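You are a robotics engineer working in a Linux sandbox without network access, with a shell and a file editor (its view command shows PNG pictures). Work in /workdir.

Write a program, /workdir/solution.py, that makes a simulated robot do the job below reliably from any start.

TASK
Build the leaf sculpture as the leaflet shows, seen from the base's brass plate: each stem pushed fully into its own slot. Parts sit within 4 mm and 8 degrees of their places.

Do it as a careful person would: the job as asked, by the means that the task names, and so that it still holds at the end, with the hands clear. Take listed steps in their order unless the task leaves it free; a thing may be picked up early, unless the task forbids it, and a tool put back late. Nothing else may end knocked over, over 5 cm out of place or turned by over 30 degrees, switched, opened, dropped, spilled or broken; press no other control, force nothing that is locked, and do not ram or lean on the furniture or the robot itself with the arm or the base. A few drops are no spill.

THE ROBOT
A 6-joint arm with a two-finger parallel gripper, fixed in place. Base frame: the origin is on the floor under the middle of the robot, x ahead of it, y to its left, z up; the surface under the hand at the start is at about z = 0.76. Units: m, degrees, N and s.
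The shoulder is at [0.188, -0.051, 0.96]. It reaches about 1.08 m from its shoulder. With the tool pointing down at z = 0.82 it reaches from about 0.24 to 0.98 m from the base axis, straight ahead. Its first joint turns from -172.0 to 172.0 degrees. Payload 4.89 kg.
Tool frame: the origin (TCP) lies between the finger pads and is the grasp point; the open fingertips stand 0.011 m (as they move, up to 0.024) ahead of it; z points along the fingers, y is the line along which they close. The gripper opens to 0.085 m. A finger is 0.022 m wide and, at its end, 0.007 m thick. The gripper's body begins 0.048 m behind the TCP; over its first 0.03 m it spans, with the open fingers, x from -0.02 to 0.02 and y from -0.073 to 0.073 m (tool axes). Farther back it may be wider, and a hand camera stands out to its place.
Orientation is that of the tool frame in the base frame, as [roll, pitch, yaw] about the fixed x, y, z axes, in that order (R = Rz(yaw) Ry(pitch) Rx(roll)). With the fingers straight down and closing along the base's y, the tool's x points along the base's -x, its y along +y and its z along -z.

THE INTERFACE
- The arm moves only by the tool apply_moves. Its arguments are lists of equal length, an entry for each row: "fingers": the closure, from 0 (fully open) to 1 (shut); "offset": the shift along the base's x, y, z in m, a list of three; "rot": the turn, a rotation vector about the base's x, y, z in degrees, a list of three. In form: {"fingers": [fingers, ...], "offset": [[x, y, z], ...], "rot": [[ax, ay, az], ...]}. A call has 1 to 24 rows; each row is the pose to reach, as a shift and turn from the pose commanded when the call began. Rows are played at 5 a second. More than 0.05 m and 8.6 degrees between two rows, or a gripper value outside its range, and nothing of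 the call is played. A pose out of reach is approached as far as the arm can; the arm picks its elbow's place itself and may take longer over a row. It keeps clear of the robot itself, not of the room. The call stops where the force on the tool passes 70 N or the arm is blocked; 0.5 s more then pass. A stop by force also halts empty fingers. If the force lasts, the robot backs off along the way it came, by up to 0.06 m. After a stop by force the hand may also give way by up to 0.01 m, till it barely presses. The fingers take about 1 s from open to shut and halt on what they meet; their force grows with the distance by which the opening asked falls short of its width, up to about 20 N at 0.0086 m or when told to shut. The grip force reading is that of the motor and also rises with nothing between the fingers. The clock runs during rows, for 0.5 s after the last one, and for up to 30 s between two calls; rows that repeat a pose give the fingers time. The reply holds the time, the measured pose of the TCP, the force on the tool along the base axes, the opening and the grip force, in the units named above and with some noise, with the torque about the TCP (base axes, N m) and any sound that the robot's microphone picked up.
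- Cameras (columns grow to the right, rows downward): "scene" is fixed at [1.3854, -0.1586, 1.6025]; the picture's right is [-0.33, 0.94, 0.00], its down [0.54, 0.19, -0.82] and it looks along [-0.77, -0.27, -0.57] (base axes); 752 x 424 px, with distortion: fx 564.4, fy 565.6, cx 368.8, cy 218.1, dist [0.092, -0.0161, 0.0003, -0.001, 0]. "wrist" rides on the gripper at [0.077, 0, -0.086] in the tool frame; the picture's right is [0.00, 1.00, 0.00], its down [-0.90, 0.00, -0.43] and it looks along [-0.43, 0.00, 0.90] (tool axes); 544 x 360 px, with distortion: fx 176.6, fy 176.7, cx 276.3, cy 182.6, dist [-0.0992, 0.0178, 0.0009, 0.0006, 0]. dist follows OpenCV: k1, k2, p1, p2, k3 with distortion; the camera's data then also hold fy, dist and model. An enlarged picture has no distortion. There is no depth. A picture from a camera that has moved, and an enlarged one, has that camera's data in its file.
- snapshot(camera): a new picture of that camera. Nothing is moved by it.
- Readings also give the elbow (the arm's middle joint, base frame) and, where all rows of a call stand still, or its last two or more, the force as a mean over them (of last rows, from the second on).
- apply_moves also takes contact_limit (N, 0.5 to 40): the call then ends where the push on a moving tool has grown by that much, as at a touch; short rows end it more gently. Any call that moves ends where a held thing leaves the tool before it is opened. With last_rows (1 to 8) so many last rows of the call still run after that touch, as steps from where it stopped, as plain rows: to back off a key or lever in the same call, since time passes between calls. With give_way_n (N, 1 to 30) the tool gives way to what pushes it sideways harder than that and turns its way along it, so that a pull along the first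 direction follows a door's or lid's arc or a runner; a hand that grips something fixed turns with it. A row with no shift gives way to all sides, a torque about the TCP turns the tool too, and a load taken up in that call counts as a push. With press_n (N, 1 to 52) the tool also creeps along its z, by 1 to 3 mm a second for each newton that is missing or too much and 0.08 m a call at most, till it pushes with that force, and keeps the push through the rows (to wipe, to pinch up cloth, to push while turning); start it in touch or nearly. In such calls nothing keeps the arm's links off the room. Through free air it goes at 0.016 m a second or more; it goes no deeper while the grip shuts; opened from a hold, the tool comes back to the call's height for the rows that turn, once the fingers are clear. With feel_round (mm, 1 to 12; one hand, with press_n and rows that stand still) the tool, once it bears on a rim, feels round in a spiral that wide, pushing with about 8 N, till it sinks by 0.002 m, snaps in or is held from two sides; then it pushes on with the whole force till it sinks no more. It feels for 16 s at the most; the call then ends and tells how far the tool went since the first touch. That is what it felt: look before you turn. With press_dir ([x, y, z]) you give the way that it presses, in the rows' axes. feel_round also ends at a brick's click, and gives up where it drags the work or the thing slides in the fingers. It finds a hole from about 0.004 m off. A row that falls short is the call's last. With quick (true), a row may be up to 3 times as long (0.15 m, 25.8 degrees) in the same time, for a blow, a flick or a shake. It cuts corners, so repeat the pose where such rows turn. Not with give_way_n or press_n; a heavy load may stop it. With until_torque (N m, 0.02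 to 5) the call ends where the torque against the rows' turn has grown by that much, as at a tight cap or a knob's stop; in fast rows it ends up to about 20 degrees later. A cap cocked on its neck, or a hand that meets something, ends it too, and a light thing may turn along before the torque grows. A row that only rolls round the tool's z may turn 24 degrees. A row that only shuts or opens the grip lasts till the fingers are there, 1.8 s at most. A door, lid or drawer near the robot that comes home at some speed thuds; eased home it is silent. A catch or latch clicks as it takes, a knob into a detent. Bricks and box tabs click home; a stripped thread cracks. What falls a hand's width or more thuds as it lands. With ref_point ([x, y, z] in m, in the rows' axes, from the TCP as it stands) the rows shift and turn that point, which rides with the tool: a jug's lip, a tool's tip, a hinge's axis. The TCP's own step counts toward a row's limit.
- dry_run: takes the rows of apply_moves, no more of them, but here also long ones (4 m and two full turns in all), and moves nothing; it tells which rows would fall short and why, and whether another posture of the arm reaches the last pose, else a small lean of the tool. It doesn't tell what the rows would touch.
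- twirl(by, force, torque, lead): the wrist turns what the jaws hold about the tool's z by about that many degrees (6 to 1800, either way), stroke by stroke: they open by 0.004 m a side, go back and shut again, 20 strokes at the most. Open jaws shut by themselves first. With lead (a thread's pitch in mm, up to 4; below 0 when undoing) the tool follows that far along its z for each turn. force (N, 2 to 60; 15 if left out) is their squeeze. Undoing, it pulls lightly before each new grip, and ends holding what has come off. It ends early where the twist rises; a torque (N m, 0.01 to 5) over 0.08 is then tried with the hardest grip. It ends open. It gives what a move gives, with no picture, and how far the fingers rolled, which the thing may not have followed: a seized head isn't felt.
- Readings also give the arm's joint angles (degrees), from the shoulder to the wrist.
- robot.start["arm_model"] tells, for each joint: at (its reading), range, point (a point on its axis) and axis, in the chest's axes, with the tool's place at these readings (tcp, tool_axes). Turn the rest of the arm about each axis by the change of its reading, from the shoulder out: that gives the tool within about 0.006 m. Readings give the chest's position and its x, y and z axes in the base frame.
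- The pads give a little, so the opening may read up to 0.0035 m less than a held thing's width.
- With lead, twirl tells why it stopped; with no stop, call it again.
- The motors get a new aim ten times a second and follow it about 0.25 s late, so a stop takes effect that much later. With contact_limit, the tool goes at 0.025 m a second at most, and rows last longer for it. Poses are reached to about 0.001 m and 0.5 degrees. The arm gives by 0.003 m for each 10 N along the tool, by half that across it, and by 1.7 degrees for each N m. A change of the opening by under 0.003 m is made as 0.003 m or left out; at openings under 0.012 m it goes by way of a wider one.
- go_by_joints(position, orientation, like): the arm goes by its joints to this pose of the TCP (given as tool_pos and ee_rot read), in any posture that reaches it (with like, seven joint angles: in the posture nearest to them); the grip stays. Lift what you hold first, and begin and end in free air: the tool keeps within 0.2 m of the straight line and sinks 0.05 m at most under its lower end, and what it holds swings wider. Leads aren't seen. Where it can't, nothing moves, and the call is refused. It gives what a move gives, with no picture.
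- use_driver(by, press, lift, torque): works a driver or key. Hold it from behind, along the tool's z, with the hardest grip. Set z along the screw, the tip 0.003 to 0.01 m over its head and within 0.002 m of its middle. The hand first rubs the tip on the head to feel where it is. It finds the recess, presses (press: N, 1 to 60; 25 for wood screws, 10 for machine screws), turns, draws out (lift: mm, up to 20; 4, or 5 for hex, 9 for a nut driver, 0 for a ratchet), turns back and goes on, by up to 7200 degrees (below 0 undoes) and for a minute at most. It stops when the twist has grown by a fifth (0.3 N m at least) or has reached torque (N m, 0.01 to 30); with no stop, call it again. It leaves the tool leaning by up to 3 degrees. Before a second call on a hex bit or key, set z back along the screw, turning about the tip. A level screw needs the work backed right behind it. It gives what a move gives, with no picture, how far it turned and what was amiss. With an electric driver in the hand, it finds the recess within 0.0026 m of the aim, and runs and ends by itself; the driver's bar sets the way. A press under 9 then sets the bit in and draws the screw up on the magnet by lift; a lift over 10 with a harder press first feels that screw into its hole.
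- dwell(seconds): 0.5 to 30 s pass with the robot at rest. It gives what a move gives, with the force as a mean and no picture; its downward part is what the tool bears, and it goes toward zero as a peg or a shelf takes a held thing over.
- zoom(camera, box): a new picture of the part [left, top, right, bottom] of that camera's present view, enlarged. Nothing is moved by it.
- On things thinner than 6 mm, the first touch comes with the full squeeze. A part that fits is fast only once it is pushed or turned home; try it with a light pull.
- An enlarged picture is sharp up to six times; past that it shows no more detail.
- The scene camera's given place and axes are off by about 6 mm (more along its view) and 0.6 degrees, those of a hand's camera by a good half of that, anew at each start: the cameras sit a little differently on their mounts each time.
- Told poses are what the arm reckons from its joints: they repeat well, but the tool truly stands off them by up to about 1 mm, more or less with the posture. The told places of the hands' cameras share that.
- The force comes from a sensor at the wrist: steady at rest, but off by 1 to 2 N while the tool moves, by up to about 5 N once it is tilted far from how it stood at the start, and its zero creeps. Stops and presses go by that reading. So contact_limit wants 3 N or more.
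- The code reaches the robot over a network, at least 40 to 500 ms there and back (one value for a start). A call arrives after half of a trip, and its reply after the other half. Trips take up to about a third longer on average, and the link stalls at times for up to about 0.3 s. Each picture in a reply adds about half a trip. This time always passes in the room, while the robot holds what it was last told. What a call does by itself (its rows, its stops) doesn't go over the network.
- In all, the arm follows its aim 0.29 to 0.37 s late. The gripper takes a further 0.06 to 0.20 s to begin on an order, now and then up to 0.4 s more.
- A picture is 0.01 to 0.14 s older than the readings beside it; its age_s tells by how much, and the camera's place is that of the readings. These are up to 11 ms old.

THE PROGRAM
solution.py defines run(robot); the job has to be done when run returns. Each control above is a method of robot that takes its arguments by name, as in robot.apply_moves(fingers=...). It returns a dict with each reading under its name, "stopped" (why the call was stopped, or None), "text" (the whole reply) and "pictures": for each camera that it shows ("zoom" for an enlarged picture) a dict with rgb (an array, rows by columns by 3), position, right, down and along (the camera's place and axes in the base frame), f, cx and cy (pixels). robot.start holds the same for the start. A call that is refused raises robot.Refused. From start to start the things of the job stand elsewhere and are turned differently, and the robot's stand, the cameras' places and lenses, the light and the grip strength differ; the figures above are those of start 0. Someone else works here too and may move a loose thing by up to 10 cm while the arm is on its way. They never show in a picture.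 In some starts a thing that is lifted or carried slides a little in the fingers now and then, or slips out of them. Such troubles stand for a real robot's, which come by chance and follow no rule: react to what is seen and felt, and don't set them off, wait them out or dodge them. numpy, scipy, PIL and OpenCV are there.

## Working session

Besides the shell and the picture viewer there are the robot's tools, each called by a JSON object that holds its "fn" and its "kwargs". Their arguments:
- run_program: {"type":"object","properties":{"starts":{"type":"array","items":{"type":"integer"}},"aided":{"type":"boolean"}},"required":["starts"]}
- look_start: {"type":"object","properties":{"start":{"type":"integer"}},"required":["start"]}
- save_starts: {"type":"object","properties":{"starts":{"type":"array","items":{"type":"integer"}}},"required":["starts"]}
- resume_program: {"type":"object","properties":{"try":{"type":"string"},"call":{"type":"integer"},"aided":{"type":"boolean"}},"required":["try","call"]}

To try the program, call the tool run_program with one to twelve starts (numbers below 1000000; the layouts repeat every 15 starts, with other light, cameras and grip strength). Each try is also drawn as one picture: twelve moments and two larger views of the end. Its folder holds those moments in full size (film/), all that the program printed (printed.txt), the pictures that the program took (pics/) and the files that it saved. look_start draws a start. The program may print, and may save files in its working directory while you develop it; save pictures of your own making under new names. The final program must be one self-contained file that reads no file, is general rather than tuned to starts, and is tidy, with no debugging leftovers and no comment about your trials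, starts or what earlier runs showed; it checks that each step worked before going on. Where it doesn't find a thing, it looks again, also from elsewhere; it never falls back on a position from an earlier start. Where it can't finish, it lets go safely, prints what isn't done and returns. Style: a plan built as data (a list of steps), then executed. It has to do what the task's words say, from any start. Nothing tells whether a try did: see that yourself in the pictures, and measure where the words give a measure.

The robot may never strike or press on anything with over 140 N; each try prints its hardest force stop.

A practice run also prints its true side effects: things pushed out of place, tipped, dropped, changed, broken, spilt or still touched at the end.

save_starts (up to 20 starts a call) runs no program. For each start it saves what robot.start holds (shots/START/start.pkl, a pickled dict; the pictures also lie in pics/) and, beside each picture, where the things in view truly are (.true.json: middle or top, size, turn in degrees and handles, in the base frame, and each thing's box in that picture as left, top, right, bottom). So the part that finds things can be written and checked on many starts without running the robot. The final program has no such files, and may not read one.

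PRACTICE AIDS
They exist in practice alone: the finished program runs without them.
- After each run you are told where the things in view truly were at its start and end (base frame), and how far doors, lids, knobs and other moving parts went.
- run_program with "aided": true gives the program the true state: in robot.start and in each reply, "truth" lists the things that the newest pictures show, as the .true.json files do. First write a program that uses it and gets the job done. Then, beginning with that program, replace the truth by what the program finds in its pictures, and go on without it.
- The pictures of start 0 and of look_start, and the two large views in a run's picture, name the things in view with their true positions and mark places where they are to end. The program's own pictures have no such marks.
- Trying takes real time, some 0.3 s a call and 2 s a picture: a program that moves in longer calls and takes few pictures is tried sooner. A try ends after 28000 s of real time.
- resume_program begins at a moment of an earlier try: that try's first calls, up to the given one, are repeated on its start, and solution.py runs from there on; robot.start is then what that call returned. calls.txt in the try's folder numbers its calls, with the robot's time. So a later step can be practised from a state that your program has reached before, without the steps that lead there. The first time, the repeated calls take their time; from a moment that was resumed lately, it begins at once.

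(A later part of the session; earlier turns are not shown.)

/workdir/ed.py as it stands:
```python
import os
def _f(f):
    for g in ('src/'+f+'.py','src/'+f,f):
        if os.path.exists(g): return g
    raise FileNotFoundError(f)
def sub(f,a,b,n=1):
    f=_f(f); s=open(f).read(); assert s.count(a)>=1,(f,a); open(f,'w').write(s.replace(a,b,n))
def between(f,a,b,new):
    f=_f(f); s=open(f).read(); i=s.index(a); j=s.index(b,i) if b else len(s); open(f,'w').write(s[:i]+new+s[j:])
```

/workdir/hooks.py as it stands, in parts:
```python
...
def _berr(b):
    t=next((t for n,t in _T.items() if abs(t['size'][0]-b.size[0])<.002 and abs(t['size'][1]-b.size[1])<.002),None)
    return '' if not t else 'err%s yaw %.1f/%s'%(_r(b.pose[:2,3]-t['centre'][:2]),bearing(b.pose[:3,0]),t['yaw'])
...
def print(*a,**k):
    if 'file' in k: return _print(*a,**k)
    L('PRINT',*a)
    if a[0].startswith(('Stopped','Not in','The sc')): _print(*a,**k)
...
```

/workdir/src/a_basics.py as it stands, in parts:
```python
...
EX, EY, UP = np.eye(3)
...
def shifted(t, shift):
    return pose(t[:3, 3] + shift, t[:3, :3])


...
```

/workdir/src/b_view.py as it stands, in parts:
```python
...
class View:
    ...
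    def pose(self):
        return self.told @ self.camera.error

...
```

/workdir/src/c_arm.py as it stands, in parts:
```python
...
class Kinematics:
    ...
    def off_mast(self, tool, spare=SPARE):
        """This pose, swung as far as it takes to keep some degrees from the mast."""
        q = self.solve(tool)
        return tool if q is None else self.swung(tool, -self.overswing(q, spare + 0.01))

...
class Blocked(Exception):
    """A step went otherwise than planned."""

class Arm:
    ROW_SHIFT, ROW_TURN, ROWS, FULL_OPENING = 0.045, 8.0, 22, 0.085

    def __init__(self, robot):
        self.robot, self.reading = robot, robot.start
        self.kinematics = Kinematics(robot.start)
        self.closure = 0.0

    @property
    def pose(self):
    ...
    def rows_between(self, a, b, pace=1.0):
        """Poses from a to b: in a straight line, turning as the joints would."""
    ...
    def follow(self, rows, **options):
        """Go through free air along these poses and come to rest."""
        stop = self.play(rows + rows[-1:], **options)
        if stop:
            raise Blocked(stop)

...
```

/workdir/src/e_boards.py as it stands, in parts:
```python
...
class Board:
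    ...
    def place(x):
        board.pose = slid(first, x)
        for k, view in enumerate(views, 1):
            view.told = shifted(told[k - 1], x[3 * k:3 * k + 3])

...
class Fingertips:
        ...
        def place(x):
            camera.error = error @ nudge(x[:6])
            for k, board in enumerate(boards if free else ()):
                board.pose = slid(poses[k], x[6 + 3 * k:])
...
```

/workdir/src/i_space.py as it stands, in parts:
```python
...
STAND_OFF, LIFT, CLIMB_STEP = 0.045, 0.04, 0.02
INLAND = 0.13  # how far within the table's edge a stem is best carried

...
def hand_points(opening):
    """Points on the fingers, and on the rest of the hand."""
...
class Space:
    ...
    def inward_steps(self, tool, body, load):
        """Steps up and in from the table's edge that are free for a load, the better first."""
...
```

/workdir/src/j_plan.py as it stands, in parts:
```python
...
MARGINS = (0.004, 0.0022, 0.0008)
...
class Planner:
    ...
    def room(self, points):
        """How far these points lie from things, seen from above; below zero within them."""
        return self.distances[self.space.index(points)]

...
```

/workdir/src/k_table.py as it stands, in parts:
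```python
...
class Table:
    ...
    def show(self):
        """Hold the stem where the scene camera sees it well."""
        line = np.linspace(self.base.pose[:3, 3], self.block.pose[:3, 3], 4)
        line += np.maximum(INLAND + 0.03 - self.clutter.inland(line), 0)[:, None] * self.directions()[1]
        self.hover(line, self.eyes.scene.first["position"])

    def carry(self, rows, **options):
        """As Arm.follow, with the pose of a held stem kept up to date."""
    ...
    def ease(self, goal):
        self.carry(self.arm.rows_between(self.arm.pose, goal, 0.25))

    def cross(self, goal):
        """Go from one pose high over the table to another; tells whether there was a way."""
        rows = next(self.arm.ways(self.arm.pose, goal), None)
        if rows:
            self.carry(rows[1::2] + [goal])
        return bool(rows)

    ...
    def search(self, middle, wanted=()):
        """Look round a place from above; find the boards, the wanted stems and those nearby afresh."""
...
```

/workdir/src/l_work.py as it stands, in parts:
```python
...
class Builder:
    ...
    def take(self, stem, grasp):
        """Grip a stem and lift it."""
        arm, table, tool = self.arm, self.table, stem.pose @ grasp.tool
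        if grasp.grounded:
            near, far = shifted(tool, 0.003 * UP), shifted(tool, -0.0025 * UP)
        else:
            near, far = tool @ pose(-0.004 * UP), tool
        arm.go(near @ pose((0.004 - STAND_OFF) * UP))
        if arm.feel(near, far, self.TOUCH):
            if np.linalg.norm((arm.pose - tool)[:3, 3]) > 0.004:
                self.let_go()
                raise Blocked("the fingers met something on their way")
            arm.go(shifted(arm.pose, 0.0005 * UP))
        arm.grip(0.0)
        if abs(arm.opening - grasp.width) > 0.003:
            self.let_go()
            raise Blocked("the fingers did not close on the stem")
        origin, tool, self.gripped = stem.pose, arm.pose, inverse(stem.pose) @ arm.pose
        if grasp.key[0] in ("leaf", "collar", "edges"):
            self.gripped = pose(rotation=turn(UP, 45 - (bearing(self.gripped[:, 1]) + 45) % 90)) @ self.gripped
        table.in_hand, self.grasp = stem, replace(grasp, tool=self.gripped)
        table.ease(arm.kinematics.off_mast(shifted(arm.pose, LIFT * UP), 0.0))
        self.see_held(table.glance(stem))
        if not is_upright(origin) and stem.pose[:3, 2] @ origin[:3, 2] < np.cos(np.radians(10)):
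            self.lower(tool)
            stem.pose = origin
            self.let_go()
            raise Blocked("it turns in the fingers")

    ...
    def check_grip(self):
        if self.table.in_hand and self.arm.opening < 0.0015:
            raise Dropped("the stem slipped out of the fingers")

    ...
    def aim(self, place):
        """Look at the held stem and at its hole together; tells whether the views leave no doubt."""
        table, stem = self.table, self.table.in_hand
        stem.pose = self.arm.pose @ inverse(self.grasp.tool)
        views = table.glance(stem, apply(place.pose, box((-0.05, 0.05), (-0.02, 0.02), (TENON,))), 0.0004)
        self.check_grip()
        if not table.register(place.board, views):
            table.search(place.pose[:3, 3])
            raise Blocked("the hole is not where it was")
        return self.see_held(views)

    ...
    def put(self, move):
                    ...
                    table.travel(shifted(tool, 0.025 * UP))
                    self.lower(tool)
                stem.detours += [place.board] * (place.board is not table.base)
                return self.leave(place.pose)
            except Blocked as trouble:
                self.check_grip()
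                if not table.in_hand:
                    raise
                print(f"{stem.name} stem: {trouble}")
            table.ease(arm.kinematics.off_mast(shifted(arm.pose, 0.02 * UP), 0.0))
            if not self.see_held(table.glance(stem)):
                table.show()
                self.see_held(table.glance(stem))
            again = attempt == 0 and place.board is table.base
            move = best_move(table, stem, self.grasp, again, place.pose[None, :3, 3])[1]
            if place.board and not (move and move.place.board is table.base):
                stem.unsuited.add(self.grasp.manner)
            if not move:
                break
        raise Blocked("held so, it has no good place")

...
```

```bash
cd /workdir; python3 - <<'E'
import glob,re,numpy as np
for d in sorted(glob.glob('runs/02[2-9]_*')):
    try: L=open(d+'/log.txt').read().split('\n')
    except: continue
    mv=''
    for l in L:
        if 'MOVE' in l: mv=' '.join(l.split()[3:5])
        if 'SHIFTED' in l and 'mug' not in l and ' lid' not in l:
            v=np.array(eval(re.search(r'\[.*\]',l).group()))
            if np.linalg.norm(v)>15 and mv not in l or (not mv and np.linalg.norm(v)>15): print(d[5:],re.sub(' +',' ',l)[:110],'| moving',mv)
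E
sed -n 1,140p src/e_boards.py
```

```text
026_start78  910 1537.0 SHIFTED medium gold leaf stem [0.0, 0.0, 40.0] yaw 120.0 120.0 since 909 | moving tall gold
026_start78  913 1544.7 SHIFTED medium gold leaf stem [-41.0, 55.0, 146.0] yaw 120.0 18.0 since 912 | moving tall gold
026_start78  914 1549.2 SHIFTED medium gold leaf stem [1.0, 59.0, -101.0] yaw 18.0 -58.0 since 913 | moving tall gold
026_start78  918 1556.7 SHIFTED medium gold leaf stem [-6.0, 10.0, -24.0] yaw -58.0 -61.0 since 917 | moving tall gold
026_start78  924 1566.7 SHIFTED medium gold leaf stem [1.0, -1.0, -19.0] yaw -60.0 -61.0 since 923 | moving tall gold
026_start78  928 1570.2 SHIFTED medium gold leaf stem [29.0, -80.0, -87.0] yaw -61.0 -163.0 since 927 | moving tall gold
# ---------------------------------------------------------------------------
# The sculpture's base and the packing block
# ---------------------------------------------------------------------------

TABLE = 0.76


def rectangle(half, spacing):
    """Points along a level rectangle, clear of its corners, and the way round at each."""
    corners = np.array([(1, -1, 0), (1, 1, 0), (-1, 1, 0), (-1, -1, 0), (1, -1, 0)]) * [*half, 0]
    points, ways = [], []
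    for a, b in zip(corners, corners[1:]):
        shares = np.linspace(0.2, 0.8, 3) if spacing is None else \
            np.linspace(0.04, 0.96, int(np.linalg.norm(b - a) / spacing))
        points += [a + (b - a) * t for t in shares]
        ways += [unit(b - a)] * len(shares)
    return np.array(points), np.array(ways)


def pictured_normals(view, at, points, ways):
    """The pictured ways across the edges that run these ways through these points of a thing."""
    a, b = (view.project(apply(at, p))[0] for p in (points, points + 0.001 * ways))
    return unit((b - a)[:, ::-1] * [-1, 1] + 1e-9)


class Board:
    """A flat box with holes. Its frame is in the middle of its top, x along the holes' long sides."""

    shows_against_hand = False

    def __init__(self, size, holes, hole_size, pale):
        self.size, self.pose = np.array(size), None
        self.holes = np.array([(x, y, 0) for x, y in holes])
        self.top = TABLE + size[2]
        rim, ways = rectangle(np.array(hole_size) / 2, None)
        self.points = (self.holes[:, None] + rim).reshape(-1, 3)
        self.ways = np.tile(ways, (len(self.holes), 1))
        self.which = np.repeat(np.arange(len(self.holes)), len(rim))
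        if pale:
            rim, ways = rectangle(self.size[:2] / 2, 0.015)
            self.points, self.ways = np.vstack([self.points, rim]), np.vstack([self.ways, -ways])
            self.which = np.append(self.which, [-1] * len(rim))
        self.filled = set()

    def corners(self, margin=0.0):
        x, y, z = self.size
        return apply(self.pose, box((-x / 2 - margin, x / 2 + margin), (-y / 2 - margin, y / 2 + margin), (-z, 0)))

    def holds(self, points, depth):
        """Which of these points lie deeper than this within it."""
        local = apply(inverse(self.pose), points)
        return np.all(abs(local[:, :2]) < self.size[:2] / 2 - depth, axis=1) & (local[:, 2] < -depth)

    def hides(self, eye, points):
        """Which of these points lie behind it, seen from the eye."""
        eye, points = apply(inverse(self.pose), eye), apply(inverse(self.pose), points)
        low, high = self.size * [-0.5, -0.5, -1], self.size * [0.5, 0.5, 0]
        ends = (np.array([low, high])[:, None] - eye) / (points - eye + 1e-12)
        return ends.min(0).max(1) < np.minimum(ends.max(0).min(1), 1)

    def outline(self, view):
        """Points of the rims, the pictured way from dark to light at each, and their holes' numbers."""
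        open_ = ~np.isin(self.which, list(self.filled))
        points = self.points[open_]
        return points, pictured_normals(view, self.pose, points, self.ways[open_]), self.which[open_]

    @staticmethod
    def contrast(view, lines, which):
        light = sample(view.rgb, lines).astype(np.float32) @ np.float32([0.2, 0.4, 0.4]) + 15
        rise = ndimage.uniform_filter1d(np.diff(np.log(light), axis=1), 9, axis=1, mode="constant") * 9
        return np.diff(light, axis=1), ramp(rise, 0.05, np.where(which < 0, 0.2, 0.4)[:, None])

    def match(self, spots, tolerance=0.004):
        """The pose that lays most holes on these spots, and about how many."""
        best = (0, None)
        if len(spots) < 2:
            return best
        tree, seen, holes = cKDTree(spots), spots @ [1, 1j], self.holes[:, :2] @ [1, 1j]
        gaps = seen[None] - seen[:, None]
        for one, other in itertools.combinations(holes, 2):
            a, b = np.nonzero(abs(abs(gaps) - abs(other - one)) < tolerance)
            if len(a) and 0.06 < abs(other - one) < 0.135:
                spin = np.exp(1j * np.angle(gaps[a, b] / (other - one)))
                middle = (seen[a] + seen[b]) / 2 - spin * (one + other) / 2
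                laid = middle[:, None] + spin[:, None] * holes
                misses = tree.query(np.stack([laid.real, laid.imag], -1))[0]
                scores = np.exp(-(misses / (1.5 * tolerance)) ** 2).sum(1)
                k = scores.argmax()
                if scores[k] > best[0]:
                    best = scores[k], pose([middle[k].real, middle[k].imag, self.top],
                                           turn(UP, np.degrees(np.angle(spin[k]))))
        return best

    def trace(self, views):
        """The pose near its last one at which these views show a pale rectangle of its size."""
        chart = Chart(self.pose[:3, 3], 0.36, 0.003)
        pale = np.zeros(chart.size[::-1], np.float32)
        for view in views:
            r, _, b = np.moveaxis(np.log((view.rgb + np.float32(8)) / (view.camera.table_colour + 8)), -1, 0)
            pale += view.on_plane((ramp(b - r, 0.1, 0.3) * ramp(b, -0.3, 0) - 0.5) * view.clear, chart, self.top)
        cells = (np.indices((141, 141)).T - 70) * chart.step
        trials = []
        for angle in range(-60, 61, 2):
            rotation = turn(UP, angle) @ self.pose[:3, :3]
            outside = (abs(cells @ rotation[:2, :2]) - self.size[:2] / 2).max(2)
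            pattern = np.float32(outside < 0) - (abs(outside - 0.0075) < 0.0075)
            _, score, _, cell = cv2.minMaxLoc(cv2.matchTemplate(pale, pattern, cv2.TM_CCORR))
            trials.append((score, pose([*chart.places(np.add(cell, 70)), self.top], rotation)))
        return max(trials, key=lambda trial: trial[0])[1]


def sculpture_base():
    """Its -y side, along the row of five slots, bears the plate; slot 0 is the leftmost from there."""
    slots = [((k - 4) * 0.04, 0.012 if k % 2 else -0.012) for k in range(9)]
    return Board((0.38, 0.07, 0.032), slots, (0.0126, 0.0076), pale=True)


def packing_block():
    return Board((0.2, 0.2, 0.024), itertools.product((-0.065, 0, 0.065), repeat=2), (0.0136, 0.0086), pale=False)


def dark_spots(views, chart, z):
    """Where these views show small dark spots, taken to lie at the height z."""
    spots = [np.zeros((0, 2))]
    patch = np.ones((int(0.018 / chart.step) | 1,) * 2)
    circle = np.array([heading(a)[:2] for a in range(0, 360, 20)]) * 0.0135 / chart.step
    for view in views:
        light = view.on_plane(np.log(view.rgb[..., :2].mean(2, dtype=np.float32) + 12), chart, z)
        seen = cv2.erode(view.on_plane(view.clear * 255, chart, z), patch) > 250
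        dark = cv2.GaussianBlur(cv2.morphologyEx(light, cv2.MORPH_BLACKHAT, patch), (0, 0), 0.002 / chart.step)
        cells = np.argwhere((dark == cv2.dilate(dark, patch)) & (dark > 0.2) & seen)[:, ::-1]
        if len(cells):
            ring = sample(light, cells[:, None] + circle)
            middle = sample(cv2.GaussianBlur(light, (0, 0), 0.0015 / chart.step), cells)
            alone = (ring.min(1) - middle > 0.15) & (np.ptp(ring, axis=1) < 0.8 * (np.median(ring, 1) - middle))
            spots.append(chart.places(cells[alone]))
    return np.vstack(spots)


def slid(t, three):
```

```bash
cd /workdir; cat > e2.py <<'E'
from ed import *
sub('c_arm','''class Arm:
''','''class Surprised(Blocked):
    """Something is not where it was thought to be."""


class Arm:
''')
sub('c_arm','''        if stop:
            raise Blocked(stop)''','''        if stop:
            raise Surprised(stop)''')
sub('i_space','INLAND = 0.13 ','INLAND = 0.15 ')
sub('k_table','np.maximum(INLAND + 0.03 - self','np.maximum(INLAND + 0.01 - self')
sub('k_table','''    def cross(self, goal):''','''    def lift(self):
        """Lift the held stem a little: straight at first, then in from the table's edge if there is room."""
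        arm, space, load = self.arm, self.space(MARGINS[1]), self.load()
        half, top = (arm.kinematics.off_mast(shifted(arm.pose, share * LIFT * UP), 0.0) for share in (0.5, 1))
        steps = space.inward_steps(half, np.vstack([*hand_points(round(arm.opening, 3)), load]), load)
        top = next(filter(space.arm_clear, (shifted(half, step) for step in steps)), top)
        self.carry(arm.rows_between(arm.pose, half, 0.25) + arm.rows_between(half, top, 0.25))

    def cross(self, goal):''')
sub('l_work','''        table.ease(arm.kinematics.off_mast(shifted(arm.pose, LIFT * UP), 0.0))
''','''        table.lift()
''')
sub('l_work','''            table.search(place.pose[:3, 3])
            raise Blocked("the hole is not where it was")''','''            raise Surprised("the hole is not where it was")''')
sub('l_work','''                print(f"{stem.name} stem: {trouble}")
            table.ease(arm.kinematics.off_mast(shifted(arm.pose, 0.02 * UP), 0.0))
''','''                print(f"{stem.name} stem: {trouble}")
                table.ease(arm.kinematics.off_mast(shifted(arm.pose, 0.02 * UP), 0.0))
                if isinstance(trouble, Surprised):
                    self.check_grip()
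                    table.search(place.pose[:3, 3])
''')
sub('../hooks.py' if False else 'l_work','XXXX','XXXX') if False else None
E
python3 e2.py; sed -i "s/abs(t\['size'\]\[0\]-b.size\[0\])<.002 and/'size' in t and abs(t['size'][0]-b.size[0])<.002 and/" hooks.py; grep -n "def _berr" -A1 hooks.py; cat src/b_view.py src/d_fit.py src/h_eyes.py; sed -n 140,240p src/e_boards.py
```

```text
30:def _berr(b):
31-    t=next((t for n,t in _T.items() if 'size' in t and abs(t['size'][0]-b.size[0])<.002 and abs(t['size'][1]-b.size[1])<.002),None)
# ---------------------------------------------------------------------------
# Pictures
# ---------------------------------------------------------------------------

def told_pose(picture):
    columns = np.column_stack([picture[k] for k in ("right", "down", "along")])
    return pose(picture["position"], Rotation.from_matrix(columns).as_matrix())


class Camera:
    """One of the robot's cameras, with the error of its told pose."""

    OVERLAP = 0.93

    def __init__(self, name, picture):
        self.name, self.first = name, picture
        self.size = np.array(picture["rgb"].shape[1::-1], float)
        self.error = np.eye(4)
        self.table_colour = None

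    def windows(self, told, points, zoom):
        """The boxes that cover these points when enlarged, for zoom calls."""
        local = apply(inverse(told @ self.error), points).reshape(-1, 3)
        flat = np.clip(local[:, :2] / np.maximum(local[:, 2:], 1e-3), -1.6, 1.6)
        r2 = (flat ** 2).sum(1, keepdims=True)
        k1, k2 = self.first["dist"][:2]
        pixels = [self.first["cx"], self.first["cy"]] + self.first["f"] * flat * (1 + k1 * r2 + k2 * r2 * r2)
        pixels = np.clip(pixels, 0, self.size)
        low, high, tile = pixels.min(0), pixels.max(0), self.size / zoom
        counts = np.ceil((high - low) / (tile * self.OVERLAP) - 0.15).clip(1)
        boxes = []
        for index in itertools.product(*map(np.arange, counts)):
            middle = (low + high) / 2 + (index - (counts - 1) / 2) * tile * self.OVERLAP
            if len(pixels) < 20 or np.all(abs(pixels - middle) < tile / 2, axis=1).mean() > 0.03:
                boxes.append(self.window(middle, zoom))
        return boxes

    def window(self, middle, zoom):
        half = self.size / zoom / 2
        middle = np.clip(middle, half, self.size - half)
        return [round(float(k), 2) for k in (*(middle - half), *(middle + half))]


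class View:
    """Enlarged pictures from one place, joined into one that is free of distortion."""

    def __init__(self, camera, pictures):
        self.camera, self.told, self.shades = camera, told_pose(pictures[-1]), None
        self.f = float(np.median([p["f"] for p in pictures]))
        ends = np.array([(np.array([(0, 0), p["rgb"].shape[1::-1]]) - [p["cx"], p["cy"]]) * self.f / p["f"]
                         for p in pictures])
        self.centre = -ends[:, 0].min(0)
        self.size = tuple(int(round(k)) for k in ends[:, 1].max(0) + self.centre)
        self.rgb = np.zeros((*self.size[::-1], 3), np.uint8)
        self.clear = np.zeros(self.size[::-1], np.uint8)
        for p, (corner, _) in zip(pictures, ends):
            warp = np.column_stack([np.eye(2) * self.f / p["f"], corner + self.centre])
            tile = cv2.warpAffine(p["rgb"], warp, self.size, flags=cv2.INTER_CUBIC, borderMode=cv2.BORDER_REPLICATE)
            filled = cv2.warpAffine(np.ones(p["rgb"].shape[:2], np.uint8), warp, self.size, flags=cv2.INTER_NEAREST)
            shared = (filled & self.clear) > 0
            if shared.sum() > 500:
                gain = np.median((self.rgb[shared] + 1.0) / (tile[shared] + 1.0))
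                tile = cv2.convertScaleAbs(tile, alpha=gain)
            np.copyto(self.rgb, tile, where=(self.clear == 0)[..., None])
            self.clear |= filled
        self.framed, self.hand, self.screens = self.clear, None, None

    def cover(self, parts, margin=0.0):
        """1 where these convex parts, grown by the margin, stand in the picture."""
        mask = np.zeros_like(self.clear)
        for part in parts:
            pixels, depth = self.project(part)
            if depth.min() > 0.005:
                outline = cv2.convexHull(np.clip(pixels, -2e4, 2e4).round().astype(np.int32))
                cv2.fillConvexPoly(mask, outline, 1)
                cv2.polylines(mask, [outline], True, 1, int(min(2 * margin * self.f / depth.mean(), 200)) + 1)
        return mask

    def leave_out(self, arm, links):
        """Mark where the hand, and with links the rest of the arm, stands in the picture."""
        parts = arm.parts()
        self.hand = arm.pose, round(max(arm.opening, 0), 3)
        self.framed = self.framed & 1 - self.cover(parts[1] if links else [])
        self.clear = self.framed & 1 - self.cover(parts[0] if links else parts[0][:9], 0.001)

    def screen(self, unlike, alike):
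        """Mark convex parts: those unlike the thing sought hide what is behind them, those like it all they overlap."""
        self.screens = np.float32(9) * (1 - self.cover(alike))
        for part in unlike:
            np.minimum(self.screens, self.project(part)[1].min(), out=self.screens, where=self.cover([part]) > 0)

    def before_hand(self, points):
        """Which of these points the hand does not hide."""
        rays = self.pose[:3, 3] - points
        steps = np.minimum(np.geomspace(0.003, 0.3, 36), np.linalg.norm(rays, axis=1)[:, None] - 0.04)
        along = (points[:, None] + steps[..., None] * unit(rays)[:, None]).reshape(-1, 3)
        return np.min(hand_gaps(*self.hand, along, 0.001), axis=0).reshape(steps.shape).min(1) > 0

    @property
    def pose(self):
        return self.told @ self.camera.error

    @property
    def lens(self):
        return np.array([[self.f, 0, self.centre[0]], [0, self.f, self.centre[1]], [0, 0, 1]])

    def project(self, points):
        """Pixels and depths of points."""
        local = apply(inverse(self.pose), points)
        depth = np.maximum(local[..., 2], 1e-3)
        return self.centre + self.f * local[..., :2] / depth[..., None], depth

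    def shows(self, pixels, with_hand=False):
        u, v = np.round(np.moveaxis(pixels, -1, 0)).astype(int)
        inside = (u >= 0) & (v >= 0) & (u < self.size[0]) & (v < self.size[1])
        return inside & ((self.framed if with_hand else self.clear)[v * inside, u * inside] > 0)

    def on_plane(self, image, chart, z):
        """An image of this view as it falls on the level plane at z."""
        world = inverse(self.pose)
        corner = apply(world, [*chart.corner, z])
        warp = self.lens @ np.column_stack([world[:3, :2] * chart.step, corner])
        return cv2.warpPerspective(image, warp, chart.size,
                                   flags=cv2.INTER_LINEAR | cv2.WARP_INVERSE_MAP)


class Chart:
    """A grid of square cells over the base frame's x and y that takes in some points."""

    def __init__(self, points, margin, step):
        points = np.atleast_2d(points)[:, :2]
        self.corner, self.step = points.min(0) - margin, step
        self.size = tuple(int(k / step) + 1 for k in np.ptp(points, axis=0) + 2 * margin)

    def cells(self, points):
        return (np.asarray(points)[..., :2] - self.corner) / self.step

    def places(self, cells):
        return self.corner + np.asarray(cells) * self.step


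def sample(image, pixels):
    """The image's values between its pixels."""
    flat = np.asarray(pixels, np.float32).reshape(-1, 2)
    padded = np.resize(flat, (-(-len(flat) // 1024), 1024, 2))
    values = cv2.remap(image, padded, None, cv2.INTER_LINEAR, borderMode=cv2.BORDER_REPLICATE)
    return values.reshape(-1, *image.shape[2:])[:len(flat)].reshape(*pixels.shape[:-1], *image.shape[2:])


# ---------------------------------------------------------------------------
# Fitting the outlines of known things to the edges in pictures
# ---------------------------------------------------------------------------

class Edges:
    """Points of a thing's outline, each with the edge found beside it in one view."""

    STEPS = np.linspace(-1.25, 1.25, 31)

    def __init__(self, thing, view, reach):
        self.thing, self.view = thing, view
        points, normals, marks = thing.outline(view)
        pixels, depth = view.project(apply(thing.pose, points))
        span = np.maximum(reach * view.f / depth, 2.5)
        lines = pixels[:, None] + (span[:, None] * self.STEPS)[..., None] * normals[:, None]
        seen = view.shows(lines[:, ::5]).all(1)
        doubtful = ~seen & view.shows(lines[:, ::5], with_hand=True).all(1)
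        if thing.shows_against_hand and doubtful.any():
            seen[doubtful] = view.before_hand(apply(thing.pose, points[doubtful]))
        if view.screens is not None and seen.any():
            seen &= (sample(view.screens, lines[:, 9:22:6]) > depth[:, None]).all(1)
        self.points, self.normals, self.scale = points[seen], normals[seen], depth[seen] / view.f
        self.marks, self.found, self.weight = marks[seen], pixels[seen], np.zeros(seen.sum())
        if seen.any():
            strength, trust = thing.contrast(view, lines[seen], marks[seen])
            strength = ndimage.gaussian_filter1d(strength, 1.0, axis=1)
            between = (self.STEPS[1:] + self.STEPS[:-1]) / 2
            rows, peak = np.arange(len(strength)), (strength * trust * np.exp(-0.4 * between ** 2)).argmax(1)
            near = np.clip(peak[:, None] + np.arange(-3, 4), 0, len(between) - 1)
            mass = np.maximum(strength[rows[:, None], near] - 0.4 * strength[rows, peak, None], 0) + 1e-9
            offset = (mass * between[near]).sum(1) / mass.sum(1)
            self.found = self.found + (offset * span[seen])[:, None] * self.normals
            self.weight = trust[rows, peak] * (abs(offset) < 1.05)

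    def misses(self):
        """How far each point lies from its edge, in m."""
        pixels = self.view.project(apply(self.thing.pose, self.points))[0]
        return ((pixels - self.found) * self.normals).sum(1) * self.scale

    def hits(self, within):
        return self.weight * (abs(self.misses()) < within + 0.5 * self.scale)


def settle(pairs, place, spread, reaches):
    """Find the x for place(x) that lays the things' outlines on their edges.

    pairs are (thing, view); x is held near zero to about spread; the edges are sought within each
    of the reaches in turn.
    """
    spread = np.asarray(spread, float)
    x = np.zeros(len(spread))
    for reach in reaches:
        place(x)
        edges = [Edges(thing, view, reach) for thing, view in pairs]

        def misses(y):
            place(y)
            return np.concatenate([e.misses() for e in edges])

        miss = misses(x)
        slope = np.column_stack([(misses(x + 1e-5 * e) - miss) / 1e-5 for e in np.eye(len(x))])
        pixel = np.concatenate([e.scale for e in edges])
        weight = np.concatenate([e.weight for e in edges]) / (0.0004 ** 2 + pixel ** 2 + (reach / 4) ** 2)
        step = np.zeros(len(x))
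        for share in (1.0, 0.5, 0.33, 0.25, 0.25):
            w = weight / (1 + ((miss + slope @ step) / (share * reach + pixel / 2)) ** 2) ** 2
            step = -np.linalg.solve(slope.T @ (w[:, None] * slope) + np.diag(spread ** -2.0),
                                    slope.T @ (w * miss) + x / spread ** 2)
        x = x + step
    place(x)
    return x


def ramp(value, low, high):
    return np.clip((value - low) / (high - low), 0, 1)


class Eyes:
    """Takes views, leaving out what the robot itself hides."""

    def __init__(self, robot, arm):
        self.robot, self.arm = robot, arm
        self.scene, self.wrist = (Camera(name, robot.start["pictures"][name]) for name in ("scene", "wrist"))
        self.mount = inverse(arm.pose) @ told_pose(self.wrist.first)

    def take(self, camera, boxes):
        view = View(camera, [self.robot.zoom(camera=camera.name, box=box_)["pictures"]["zoom"] for box_ in boxes])
        view.leave_out(self.arm, links=camera is self.scene)
        return view

    def wide(self, camera):
        if camera is self.scene:
            return self.take(camera, [camera.window(camera.size * (u, v), 1.9)
                                      for u in (0.25, 0.75) for v in (0.25, 0.75)])
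        return self.take(camera, [camera.window(camera.size * (u, v), 2.7)
                                  for u in (0.335, 0.68) for v in (0.2, 0.54)])

    def close(self, camera, points, detail, most=4):
        """A view of these points, with pixels as small as detail if so many pictures allow it."""
        told = told_pose(camera.first) if camera is self.scene else self.arm.pose @ self.mount
        distance = np.linalg.norm(np.mean(points, axis=0) - told[:3, 3])
        for zoom in np.clip(distance / detail / camera.first["f"], 1.5, 6) * 0.9 ** np.arange(14):
            boxes = camera.windows(told, points, max(zoom, 1.2))
            if len(boxes) <= most:
                break
        view = self.take(camera, boxes[:most])
        view.told = told
        return view

    def fingertips(self, views):
        """Take the hand camera's told mount from these views of it, and pair each with the fingertips in it."""
        mount = np.mean([inverse(view.hand[0]) @ view.told for view in views], axis=0)
        self.mount, pairs = pose(mount[:3, 3], Rotation.from_matrix(mount[:3, :3]).as_matrix()), []
        for view in map(copy.copy, views):
            view.clear = view.framed
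            pairs.append((Fingertips(view.told @ inverse(self.mount), view.hand[1]), view))
        return pairs


def slid(t, three):
    """A level pose, shifted in x and y and turned about its middle (in radians)."""
    return pose(t[:3, 3] + [*three[:2], 0], turn(UP, np.degrees(three[2])) @ t[:3, :3])


def agreement(thing, views, within):
    """How many points of its outline lie on edges in these views, and how many could be seen."""
    edges = [Edges(thing, view, 3 * within) for view in views]
    return sum(e.hits(within).sum() for e in edges), sum(len(e.weight) for e in edges)


def register(board, views, reaches, play):
    """Bring a board and these views into line; play is about how far the board may have shifted."""
    first, told = board.pose, [view.told for view in views]

    def place(x):
        board.pose = slid(first, x)
        for k, view in enumerate(views, 1):
            view.told = shifted(told[k - 1], x[3 * k:3 * k + 3])

    settle([(board, view) for view in views], place, [play, play, 4 * play] + [0.0005] * 3 * len(views), reaches)
    hits, seen = agreement(board, views, 0.0008)
    return hits / (seen + 5)


def sighted_holes(boards, view, within):
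    """The numbers of the boards' holes that the view shows, and their pixels; it may be off by within."""
    holes = np.vstack([apply(board.pose, board.holes) for board in boards])
    z = holes[:, 2].mean()
    spots = dark_spots([view], Chart(holes, within + 0.02, 0.0012), z)
    eye = view.pose[:3, 3]
    expected = (eye + (holes - eye) * (eye[2] - z) / (eye[2] - holes[:, 2:]))[:, :2]
    shifts = (spots[:, None] - expected).reshape(-1, 2)
    shifts = shifts[np.linalg.norm(shifts, axis=1) < within]
    if not len(shifts):
        return np.zeros(0, int), np.zeros((0, 2))
    misses, nearest = cKDTree(spots).query(expected + shifts[:, None])
    k = np.exp(-(misses / 0.008) ** 2).sum(1).argmax()
    paired = np.flatnonzero(misses[k] < 0.012)
    return paired, view.project(np.insert(spots[nearest[k, paired]], 2, z, axis=1))[0]


class Fingertips:
    """The tips and inner edges of the open fingers, as the hand's camera sees them."""

    shows_against_hand, contrast = False, staticmethod(Board.contrast)

    def __init__(self, tool, opening):
        side, tip = opening / 2 + 0.0004, fingertip(opening)
        inner = box(np.linspace(-0.001, 0.005, 6), (-side, side), (tip,))
        ends = box((0.0085,), (-side - 0.003, -side - 0.0015, side + 0.0015, side + 0.003), (tip - 0.0009,))
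        self.pose, self.points = tool, np.vstack([inner, ends])
        self.ways = np.vstack([np.sign(inner[:, 1:2]) * -EX, [-EY] * len(ends)])

    def outline(self, view):
        return self.points, pictured_normals(view, self.pose, self.points, self.ways), np.zeros(len(self.points))


def calibrate(camera, boards, views, within, free, landmarks=()):
    """Correct a camera's told pose from its views of the boards; with free, their poses too.

    The landmarks are further pairs of a thing whose pose is known and a view of it.
    """
    spread = np.array([0.01] * 3 + [0.02] * 3 + [0.01, 0.01, 0.05] * len(boards) * free)
    sightings = [sighted_holes(boards, view, within) for view in views]

    def placer():
        error, poses = camera.error, [board.pose for board in boards]

        def place(x):
            camera.error = error @ nudge(x[:6])
            for k, board in enumerate(boards if free else ()):
                board.pose = slid(poses[k], x[6 + 3 * k:])
        return place

    def misses(x, place):
        place(x)
        holes = np.vstack([apply(board.pose, board.holes) for board in boards])
        return np.concatenate([x / spread] + [(view.project(holes[which])[0] - pixels).ravel()
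                                              for view, (which, pixels) in zip(views, sightings)])

    place = placer()
    place(least_squares(misses, 0 * spread, x_scale=spread, loss="soft_l1", args=(place,)).x)
    for block in boards[1:] if free else ():
        square_up(block, views)
    settle([*itertools.product(boards, views), *landmarks], placer(), spread, (0.003, 0.002, 0.0015, 0.001, 0.001))


def square_up(block, views):
    """The block's pattern repeats each quarter turn, but its holes are oblong."""
    trials = []
    for block.pose in (block.pose, slid(block.pose, (0, 0, np.pi / 2))):
        trials.append((agreement(block, views, 0.0008)[0], block.pose))
    block.pose = max(trials, key=lambda trial: trial[0])[1]
```

```bash
cd /workdir; cat src/f_stems.py
```

```text
# ---------------------------------------------------------------------------
# Stems. A stem's frame is at the tip of its tenon: z runs up to the leaf, x across the leaf.
# ---------------------------------------------------------------------------

LENGTHS = {"short": 0.099, "medium": 0.144, "tall": 0.189}
COLOURS = ("gold", "green", "black")
TENON, COLLAR_TOP, SHANK_RADIUS, LEAF = 0.016, 0.020, 0.003, 0.056
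SEEN, LIKELY, WELL_SEEN = 0.33, 0.42, 0.55
LEAF_PROFILE = np.array([(0, 5), (5, 10.5), (10, 14.3), (16, 17), (23, 18), (30, 17), (38, 14), (46, 9.3),
                         (52, 5), (56, 2)]) / 1000


@lru_cache(maxsize=None)
def stem_parts(length):
    """Tenon, collar, shank and leaf, each as the corners of a convex solid."""
    ring = [SHANK_RADIUS * heading(a)[:2] for a in np.arange(0, 360, 22.5)]
    return (np.vstack([box((-0.005, 0.005), (-0.0025, 0.0025), (0,)),
                       box((-0.006, 0.006), (-0.0035, 0.0035), (0.001, TENON))]),
            box((-0.009, 0.009), (-0.0065, 0.0065), (TENON, COLLAR_TOP)),
            np.array([(x, y, z) for x, y in ring for z in (COLLAR_TOP, length - LEAF + 0.002)]),
            np.vstack([box((-half, half), (-0.002, 0.002), (length - LEAF + z,)) for z, half in LEAF_PROFILE]))


@lru_cache(maxsize=None)
def stem_beads(length):
    """Points within a stem, how thick it is round each, and which of them lie in the shank."""
    base = length - LEAF
    blade = [(x, 0, base + z, 0.002) for z in np.linspace(0.002, LEAF - 0.002, 13)
             for half in [np.interp(z, *LEAF_PROFILE.T) - 0.002] for x in np.linspace(-half, half, 5)]
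    tenon = [(*p, 0.0035) for p in box((-0.003, 0.003), (0,), (0.0035, 0.008, 0.013))]
    collar = [(*p, 0.002) for p in box((-0.0075, 0, 0.0075), (-0.005, 0, 0.005), (0.018,))]
    shank = [(0, 0, z, SHANK_RADIUS) for z in np.arange(COLLAR_TOP + 0.003, base, 0.003)]
    beads = np.array(tenon + collar + blade + shank)
    return beads[:, :3], beads[:, 3], np.arange(len(beads)) >= len(beads) - len(shank)


def shades(view, boards):
    """How much each pixel looks like each colour, like gold that may be glaring, and like bare wood (0 to 255)."""
    if view.shades is None:
        r, g, b = np.moveaxis(np.log((view.rgb + np.float32(8)) / (view.camera.table_colour + 8)), -1, 0)
        base, block = (view.cover([board.corners()], 0.001) for board in boards)
        green = ramp(g - r, 0.3, 0.55)
        warm = ramp(g, -1.5, -1.0) * (1 - ramp(g - r, 0.22, 0.35))
        gold = ramp(g - b + 0.15 * np.minimum(g, 0.4), 0.27, 0.42) * warm
        black = ramp(2.5 * (b - g) - g, 0.55, 0.9) * (1 - green)
        bright = ramp(view.rgb[..., 1] + np.float32(0), 200, 235) * ramp(g, 0.15, 0.3)
        yellow = ramp(g - b + 0.3 * np.minimum(g, 0), 0.08, 0.2) * warm
        glare = np.where(block, bright * ramp(b - g, 0.1, 0.2), np.maximum(yellow, bright * (1 - base)))
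        shiny = np.maximum(gold, 0.7 * glare)
        wood = (1 - ramp(b - g, 0.08, 0.15)) * (1 - ramp(g - r, 0.2, 0.3)) * ramp(g, -1.6, -1.2) * (1 - gold)
        bare = np.where(base | block, 1 - np.max([gold, green, black], 0), wood)
        view.shades = {name: (255 * share).astype(np.uint8) for name, share in
                       dict(gold=gold, green=green, black=black, shiny=shiny, bare=bare).items()}
    return view.shades


class Stem:
    def __init__(self, size, colour, boards, at=None):
        self.size, self.colour, self.boards, self.pose = size, colour, boards, at
        self.length, self.name = LENGTHS[size], f"{size} {colour}"
        self.shows_against_hand, self.heavy = colour != "black", colour == "gold"
        self.slot = None
        self.failed = set()  # grasps that did not work where it is now
        self.unsuited = set()  # manners of holding it that did not get it into a hole
        self.detours = []  # where it has been put on its way: in the block, or None for on the table

    @property
    def beads(self):
        return apply(self.pose, stem_beads(self.length)[0])

    @property
    def parts(self):
        return [apply(self.pose, part) for part in stem_parts(self.length)]

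    def shift_from(self, other):
        """How far its ends lie from where they would be at another pose."""
        ends = [0 * UP, self.length * UP]
        return np.linalg.norm(apply(self.pose, ends) - apply(other, ends), axis=1).max()

    def hole_in(self, board):
        """The number of the hole that it stands in, or None."""
        if self.pose is None or not is_upright(self.pose):
            return None
        misses = apply(inverse(board.pose), self.pose[:3, 3]) + TENON * UP - board.holes
        return next(iter(np.flatnonzero(np.all(abs(misses) < [0.005, 0.005, 0.012], axis=1))), None)

    def is_sunk(self):
        """Whether its pose is one that can't be, with more than the tenon in a board."""
        above_tenon = self.beads[stem_beads(self.length)[0][:, 2] > TENON]
        return any(board.holds(above_tenon, 0.004).any() for board in self.boards)

    def is_home(self):
        """Whether it stands upright and fully down in its slot."""
        if self.slot is None or self.hole_in(self.boards[0]) != self.slot:
            return False
        off = inverse(seat(self.boards[0], self.slot)) @ self.pose
        return bool(off[2, 3] < 0.0025 and off[2, 2] > 0.997 and abs(off[0, 0]) > 0.9)

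    def outline(self, view):
        """Points of its silhouette, the pictured way outward at each, and the parts' numbers."""
        hulls = []
        for part in stem_parts(self.length):
            pixels, depth = view.project(apply(self.pose, part))
            order = cv2.convexHull(pixels.astype(np.float32), returnPoints=False)[:, 0]
            order = np.append(order, order[0])
            sides = np.diff(pixels[order], axis=0)
            hulls.append((part[order], pixels[order], unit(sides[:, ::-1] * [1, -1] + 1e-9)))
        pixels_per_mm = 0.001 * view.f / depth.mean()
        found = []
        for k, (corners, pixels, normals) in enumerate(hulls):
            walked = np.append(0, np.linalg.norm(np.diff(pixels, axis=0), axis=1).cumsum())
            count = int(np.clip(walked[-1] / pixels_per_mm / (1.5, 1.5, 3.5, 3.0)[k], 4, 80))
            at = np.interp((np.arange(count) + 0.5) / count * walked[-1], walked, np.arange(len(walked)))
            side, share = at.astype(int), (at % 1)[:, None]
            spots = pixels[side] * (1 - share) + pixels[side + 1] * share + 1.2 * pixels_per_mm * normals[side]
            bare = np.all([(spots @ n.T - (p[:-1] * n).sum(1)).max(1) > 0.3 * pixels_per_mm for _, p, n in hulls], 0)
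            points = corners[side] * (1 - share) + corners[side + 1] * share
            found.append((points[bare], normals[side][bare], np.full(bare.sum(), k)))
        points, normals, parts = (np.concatenate(column) for column in zip(*found))
        seen = ~np.any([board.hides(view.pose[:3, 3], apply(self.pose, points)) for board in self.boards], axis=0)
        return points[seen], normals[seen], parts[seen]

    def contrast(self, view, lines, parts):
        """How sharply the colour changes along lines that lead out of it, and where that is its edge."""
        looks = shades(view, self.boards)
        own = sample(looks[self.colour], lines) / np.float32(255)
        lit = sample(looks["shiny"], lines) / np.float32(255) if self.colour == "gold" else own
        within = ndimage.uniform_filter1d(lit, 5, axis=1, origin=2)[:, :-1]
        beyond = ndimage.uniform_filter1d(0.7 * own + 0.3 * lit, 5, axis=1, origin=-2)[:, 1:]
        colours = sample(view.rgb, lines) + np.float32(8)
        change = np.diff(np.sqrt(colours + 22), axis=1)
        step = np.linalg.norm(ndimage.uniform_filter1d(change, 7, axis=1), axis=2) * 7
        trust = ramp(within - beyond, 0.15, 0.55) * ramp(step, 0.5, 1.5)
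        if self.colour == "black":  # in deep shade the wood is black too, but warmer and still lighter
            red, _, blue = np.moveaxis(ndimage.uniform_filter1d(np.diff(np.log(colours), axis=1), 9, axis=1) * 9, 2, 0)
            trust = np.maximum(trust, ramp(within, 0.4, 0.8) * ramp(2 * red - blue, 0.2, 0.5))
        return np.linalg.norm(ndimage.gaussian_filter1d(change, 0.7, axis=1), axis=2), trust

    def support(self, views, trust=0.0):
        """How well these views bear out its foot, shank and leaf, from 0 to 1; trust where they show none of it."""
        hits, counts = np.zeros(3), np.zeros(3)
        for view in views:
            edges = Edges(self, view, 0.002)
            part = np.maximum(edges.marks - 1, 0)
            hits += np.bincount(part, edges.hits(0.0006), 3)
            counts += np.bincount(part, minlength=3)
        shares = (hits + 6 * (hits.sum() + 15 * trust) / (counts.sum() + 15)) / (counts + 6)
        return 0.7 * shares.mean() + 0.3 * shares.min()

    def fit(self, views, spread=(0.01, 0.01, 0.01, 0.2, 0.2, 0.5), pivot=None, trust=0.0):
        """Bring its pose into line with these views and tell how well they bear it out.

        spread is how far it may be off, along and about the axes of the pivot, a pose in its own frame.
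        """
        pivot = pose(UP * self.length / 2) if pivot is None else pivot
        first = self.pose @ pivot

        def place(x):
            self.pose = first @ nudge(x) @ inverse(pivot)

        settle([(self, view) for view in views], place, spread, (0.004, 0.003, 0.002, 0.0015, 0.001))
        return self.support(views, trust)


def is_upright(at):
    return at[2, 2] > 0.9


def seat(board, hole):
    """The pose of a stem that is pushed home in this hole."""
    return board.pose @ pose(board.holes[hole] - TENON * UP)


def layers(views, images, boards, chart, heights):
    """For each height, the sum of the views' images there, leaving out what the boards hide."""
    for z in heights:
        total = np.zeros((*chart.size[::-1], images[0].shape[2]), np.uint16)
        for view, image in zip(views, images):
            plane, eye = view.on_plane(image, chart, z), view.pose[:3, 3]
            for board in (b for b in boards if b.top > z):
                top = board.corners()[1::2]
                shadow = chart.cells(np.vstack([top, eye + (top - eye) * (eye[2] - z) / (eye[2] - board.top)]))
                cv2.fillConvexPoly(plane, cv2.convexHull(shadow.round().astype(np.int32)), (0, 0, 0, 0))
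            total += plane
        yield total


@lru_cache(maxsize=None)
def probes(length):
    """Points in and just outside a stem, and weights that add up to 1 inside and -1 outside."""
    base, around = length - LEAF, [heading(a) for a in range(0, 360, 90)]
    blade = [(side * half, 0, base + z) for z, half in LEAF_PROFILE[[2, 4, 6]] for side in (-1, 1)]
    groups = [
        (0.3, [(x, 0, z) for x in (-0.003, 0.003) for z in (0.003, 0.011)] + [(-0.007, 0, 0.018), (0.007, 0, 0.018)]),
        (0.3, [UP * z for z in np.linspace(0.024, base, 7)]),
        (0.4, [p - np.sign(p[0]) * 0.004 * EX for p in np.array(blade)] + [UP * (length - z) for z in (0.005, 0.03)]),
        (-0.15, [UP * -0.005, UP * -0.009]),
        (-0.15, [0.011 * way + 0.007 * UP for way in around]),
        (-0.35, [0.009 * way + UP * z for way in around for z in np.linspace(0.027, base - 0.004, 3)]),
        (-0.35, [p + np.sign(p[0]) * 0.005 * EX for p in np.array(blade)] + [UP * (length + 0.006)])]
    return (np.vstack([points for _, points in groups]).astype(np.float32),
            np.concatenate([[weight / len(points)] * len(points) for weight, points in groups]).astype(np.float32))


class ColourVolume:
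    """For each small cube over the table, how well the views agree that it has a stem's colour."""

    STEP, HEIGHT = 0.002, 0.22

    def __init__(self, views, boards, area):
        self.chart = Chart(area, 0.0, self.STEP)
        self.origin = np.float32([*self.chart.corner, TABLE - self.STEP / 2])
        images = []
        for view in views:
            looks = shades(view, boards)
            against = 90 + 0.65 * np.minimum(looks["bare"], 255 - looks["shiny"])
            images.append(np.dstack([looks["shiny"], looks["green"], looks["black"], against.astype(np.uint8)])
                          * view.clear[..., None])
        heights = self.origin[2] + np.arange(1, self.HEIGHT / self.STEP) * self.STEP
        self.cubes = np.zeros((3, len(heights) + 2, *self.chart.size[::-1]), np.uint8)
        for k, total in enumerate(layers(views, images, boards, self.chart, heights), 1):
            total = total[1:-1, 1:-1].astype(np.float32)
            share = total[..., :3] / (0.65 * total[..., :3] + total[..., 3:] + 200)
            self.cubes[:, k, 1:-1, 1:-1] = np.moveaxis(255 * ramp(share, 0.25, 0.8), 2, 0)
        self.random = np.random.default_rng(0)

    def values(self, colour, points):
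        cubes = self.cubes[COLOURS.index(colour)]
        x, y, z = np.moveaxis(((points - self.origin) / self.STEP + 0.5).astype(np.int32), -1, 0)
        return cubes.ravel()[np.ravel_multi_index((z, y, x), cubes.shape, mode="clip")] / np.float32(255)

    def seeds(self, colour):
        """Points of this colour, chiefly on thin things."""
        cubes = np.argwhere(self.cubes[COLOURS.index(colour)] > 110)
        cubes = cubes[self.random.permutation(len(cubes))[:150000]]
        points = self.origin + cubes[:, ::-1].astype(np.float32) * self.STEP
        ring = np.float32([0.01 * heading(a) for a in range(0, 360, 45)])
        thin = self.values(colour, points) - self.values(colour, points[:, None] + ring).mean(1)
        return points[self.random.random(len(points)) < ramp(thin, 0.1, 0.7) ** 2][:3000]

    def scores(self, stem, guesses):
        """A guess holds the places of the tenon's tip and the leaf's tip and the way across the leaf."""
        points, weights = probes(stem.length)
        z = unit(guesses[:, 1] - guesses[:, 0])
        y = unit(np.cross(z, guesses[:, 2]))
        frames = np.stack([np.cross(y, z), y, z], 1)
        feet = guesses[:, :2].mean(1) - z * stem.length / 2
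        return self.values(stem.colour, feet[:, None] + points @ frames) @ weights, feet, frames

    def candidates(self, stem, seeds, count):
        """The likeliest poses of a stem."""
        random = self.random
        pairs = cKDTree(seeds).query_pairs(stem.length, output_type="ndarray")
        pairs = pairs[np.linalg.norm(seeds[pairs[:, 0]] - seeds[pairs[:, 1]], axis=1) > 0.3 * stem.length]
        if not len(pairs):
            return []
        a, b = seeds[random.permuted(pairs[random.integers(len(pairs), size=60000)], axis=1).T]
        way = unit(b - a)
        foot = a - way * (random.random((len(a), 1)) ** 2 * (stem.length - np.linalg.norm(b - a, axis=1)[:, None]))
        across = np.cross(way, UP) + random.normal(size=way.shape) * random.choice([0.05, 1], (len(a), 1))
        guesses = np.stack([foot, foot + way * stem.length, unit(across)], 1).astype(np.float32)
        scores = self.scores(stem, guesses)[0]
        for keep, apart, reaches in ((150, 0.008, (4, 4, 3, 3, 2)), (25, 0.012, (4, 3, 2, 2, 1, 1)), (count, 0.02, ())):
            order, kept = np.argsort(-scores)[:3000], []
            while len(order) and len(kept) < keep:
                kept.append(order[0])
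                order = order[abs(guesses[order, :2] - guesses[order[0], :2]).max((1, 2)) > apart]
            guesses, scores = guesses[kept], scores[kept]
            for reach in reaches:
                noise = random.normal(size=(len(kept), 40, 3, 3)) * random.random((len(kept), 40, 3, 1))
                tries = (guesses[:, None] + noise * [[0.001], [0.001], [0.2]] * reach).astype(np.float32)
                tries[:, 0] = guesses
                tries[:, :, 2] = unit(tries[:, :, 2])
                trial = self.scores(stem, tries.reshape(-1, 3, 3))[0].reshape(len(kept), -1)
                guesses, scores = tries[np.arange(len(kept)), trial.argmax(1)], trial.max(1)
        return self.likely(stem, guesses, 0.15)

    def standing(self, stem):
        """The poses in the boards' holes that it may have."""
        seats = [seat(board, k) for board in stem.boards for k in range(len(board.holes))]
        guesses = [(at[:3, 3], at[:3, 3] + stem.length * UP + sway, at[:3, 0]) for at in seats
                   for sway in 0.06 * stem.length * box((-1, 0, 1), (-1, 0, 1), (0,))]
        guesses = np.array(guesses).reshape(len(seats), 9, 3, 3)
        best = self.scores(stem, guesses.reshape(-1, 3, 3))[0].reshape(-1, 9).argmax(1)
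        return self.likely(stem, guesses[np.arange(len(seats)), best], 0.25)

    def likely(self, stem, guesses, least):
        scores, feet, frames = self.scores(stem, guesses)
        return [pose(foot, frame.T) for score, foot, frame in zip(scores, feet, frames) if score > least]


def find_stems(stems, views, area, known=()):
    """Give each of these stems its pose within the area, or None; the known stems are elsewhere."""
    volume = ColourVolume(views, stems[0].boards, area)
    for colour in COLOURS:
        group, choices = [stem for stem in stems if stem.colour == colour], []
        others = [(stem, stem.pose) for stem in known if stem.colour == colour]
        seeds = volume.seeds(colour)
        for stem in group:
            choices.append([(SEEN, None)])
            last = [] if stem.pose is None else [stem.pose]
            for stem.pose in last + volume.standing(stem) + volume.candidates(stem, seeds, 5):
                near = [view for view in views if view.shows(view.project(stem.beads)[0]).any()]
                score = stem.fit(near) if near else 0
                if score > SEEN and not stem.is_sunk():
                    choices[-1].append((score, stem.pose))

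        def distinct(choice):
            placed = others + [(stem, at) for stem, (_, at) in zip(group, choice) if at is not None]
            ends = [apply(at, [UP * 0.01, UP * (stem.length - 0.03)]) for stem, at in placed]
            return all(np.linalg.norm(a - b, axis=1).min() > 0.008 for a, b in itertools.combinations(ends, 2))

        best = max(filter(distinct, itertools.product(*choices)), key=lambda choice: sum(c[0] for c in choice),
                   default=[(SEEN, None)] * len(group))
        for stem, (_, at) in zip(group, best):
            stem.pose = at
```

```bash
cd /workdir; awk 'length>120{print FILENAME": "FNR": "$0}' src/*.py; python3 - <<'E'
import ast,re
src=''.join(open(f).read() for f in sorted(__import__('glob').glob('/workdir/src/[a-y]*.py')))
t=ast.parse(src)
names=set()
for n in ast.walk(t):
    if isinstance(n,(ast.FunctionDef,ast.ClassDef)): names.add(n.name)
    elif isinstance(n,ast.Name) and isinstance(n.ctx,ast.Store): names.add(n.id)
    elif isinstance(n,ast.alias): names.add(n.asname or n.name)
    elif isinstance(n,ast.Attribute) and isinstance(n.ctx,ast.Store): names.add(n.attr)
for n in sorted(names):
    if len(re.findall(r'\b'+n+r'\b',src))<2: print('unused',n)
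# unused locals/args
for f in ast.walk(t):
    if isinstance(f,ast.FunctionDef):
        st={n.id for n in ast.walk(f) if isinstance(n,ast.Name) and isinstance(n.ctx,ast.Store)}|{a.arg for a in f.args.args}
        ld={n.id for n in ast.walk(f) if isinstance(n,ast.Name) and isinstance(n.ctx,ast.Load)}
        u=st-ld-{'_','self'}
        if u: print(f.name,u)
E
```

```text
src/g_map.py: 79:         inside, outside = (cv2.distanceTransform(np.pad(mask, 1, constant_values=beyond).astype(np.uint8), cv2.DIST_L2, 3)
src/i_space.py: 290:                     if all(self.is_high(row, body) for row in rows) and all(self.arm_clear(row, 0.0) for row in rows[1:-1]):
src/j_plan.py: 204:     return next(filter(None, (best_move(table, stem)[1] for stem in wanted if stem in loose and stem not in free)), None)
src/k_table.py: 179:         calibrate(self.eyes.wrist, self.boards, wrist_views, 0.025, free=True, landmarks=self.eyes.fingertips(wrist_views))
src/k_table.py: 220:         near = [stem for stem in self.known(*wanted) if np.linalg.norm((stem.beads - middle)[:, :2], axis=1).min() < 0.07]
src/l_work.py: 16:     ASIDES = 0.001 * np.vstack([np.zeros((3, 2)), [far * heading(angle)[:2] for far, first in ((1.3, 0), (1.8, 45), (2.7, 0))
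unused force
contrast {'parts'}
```

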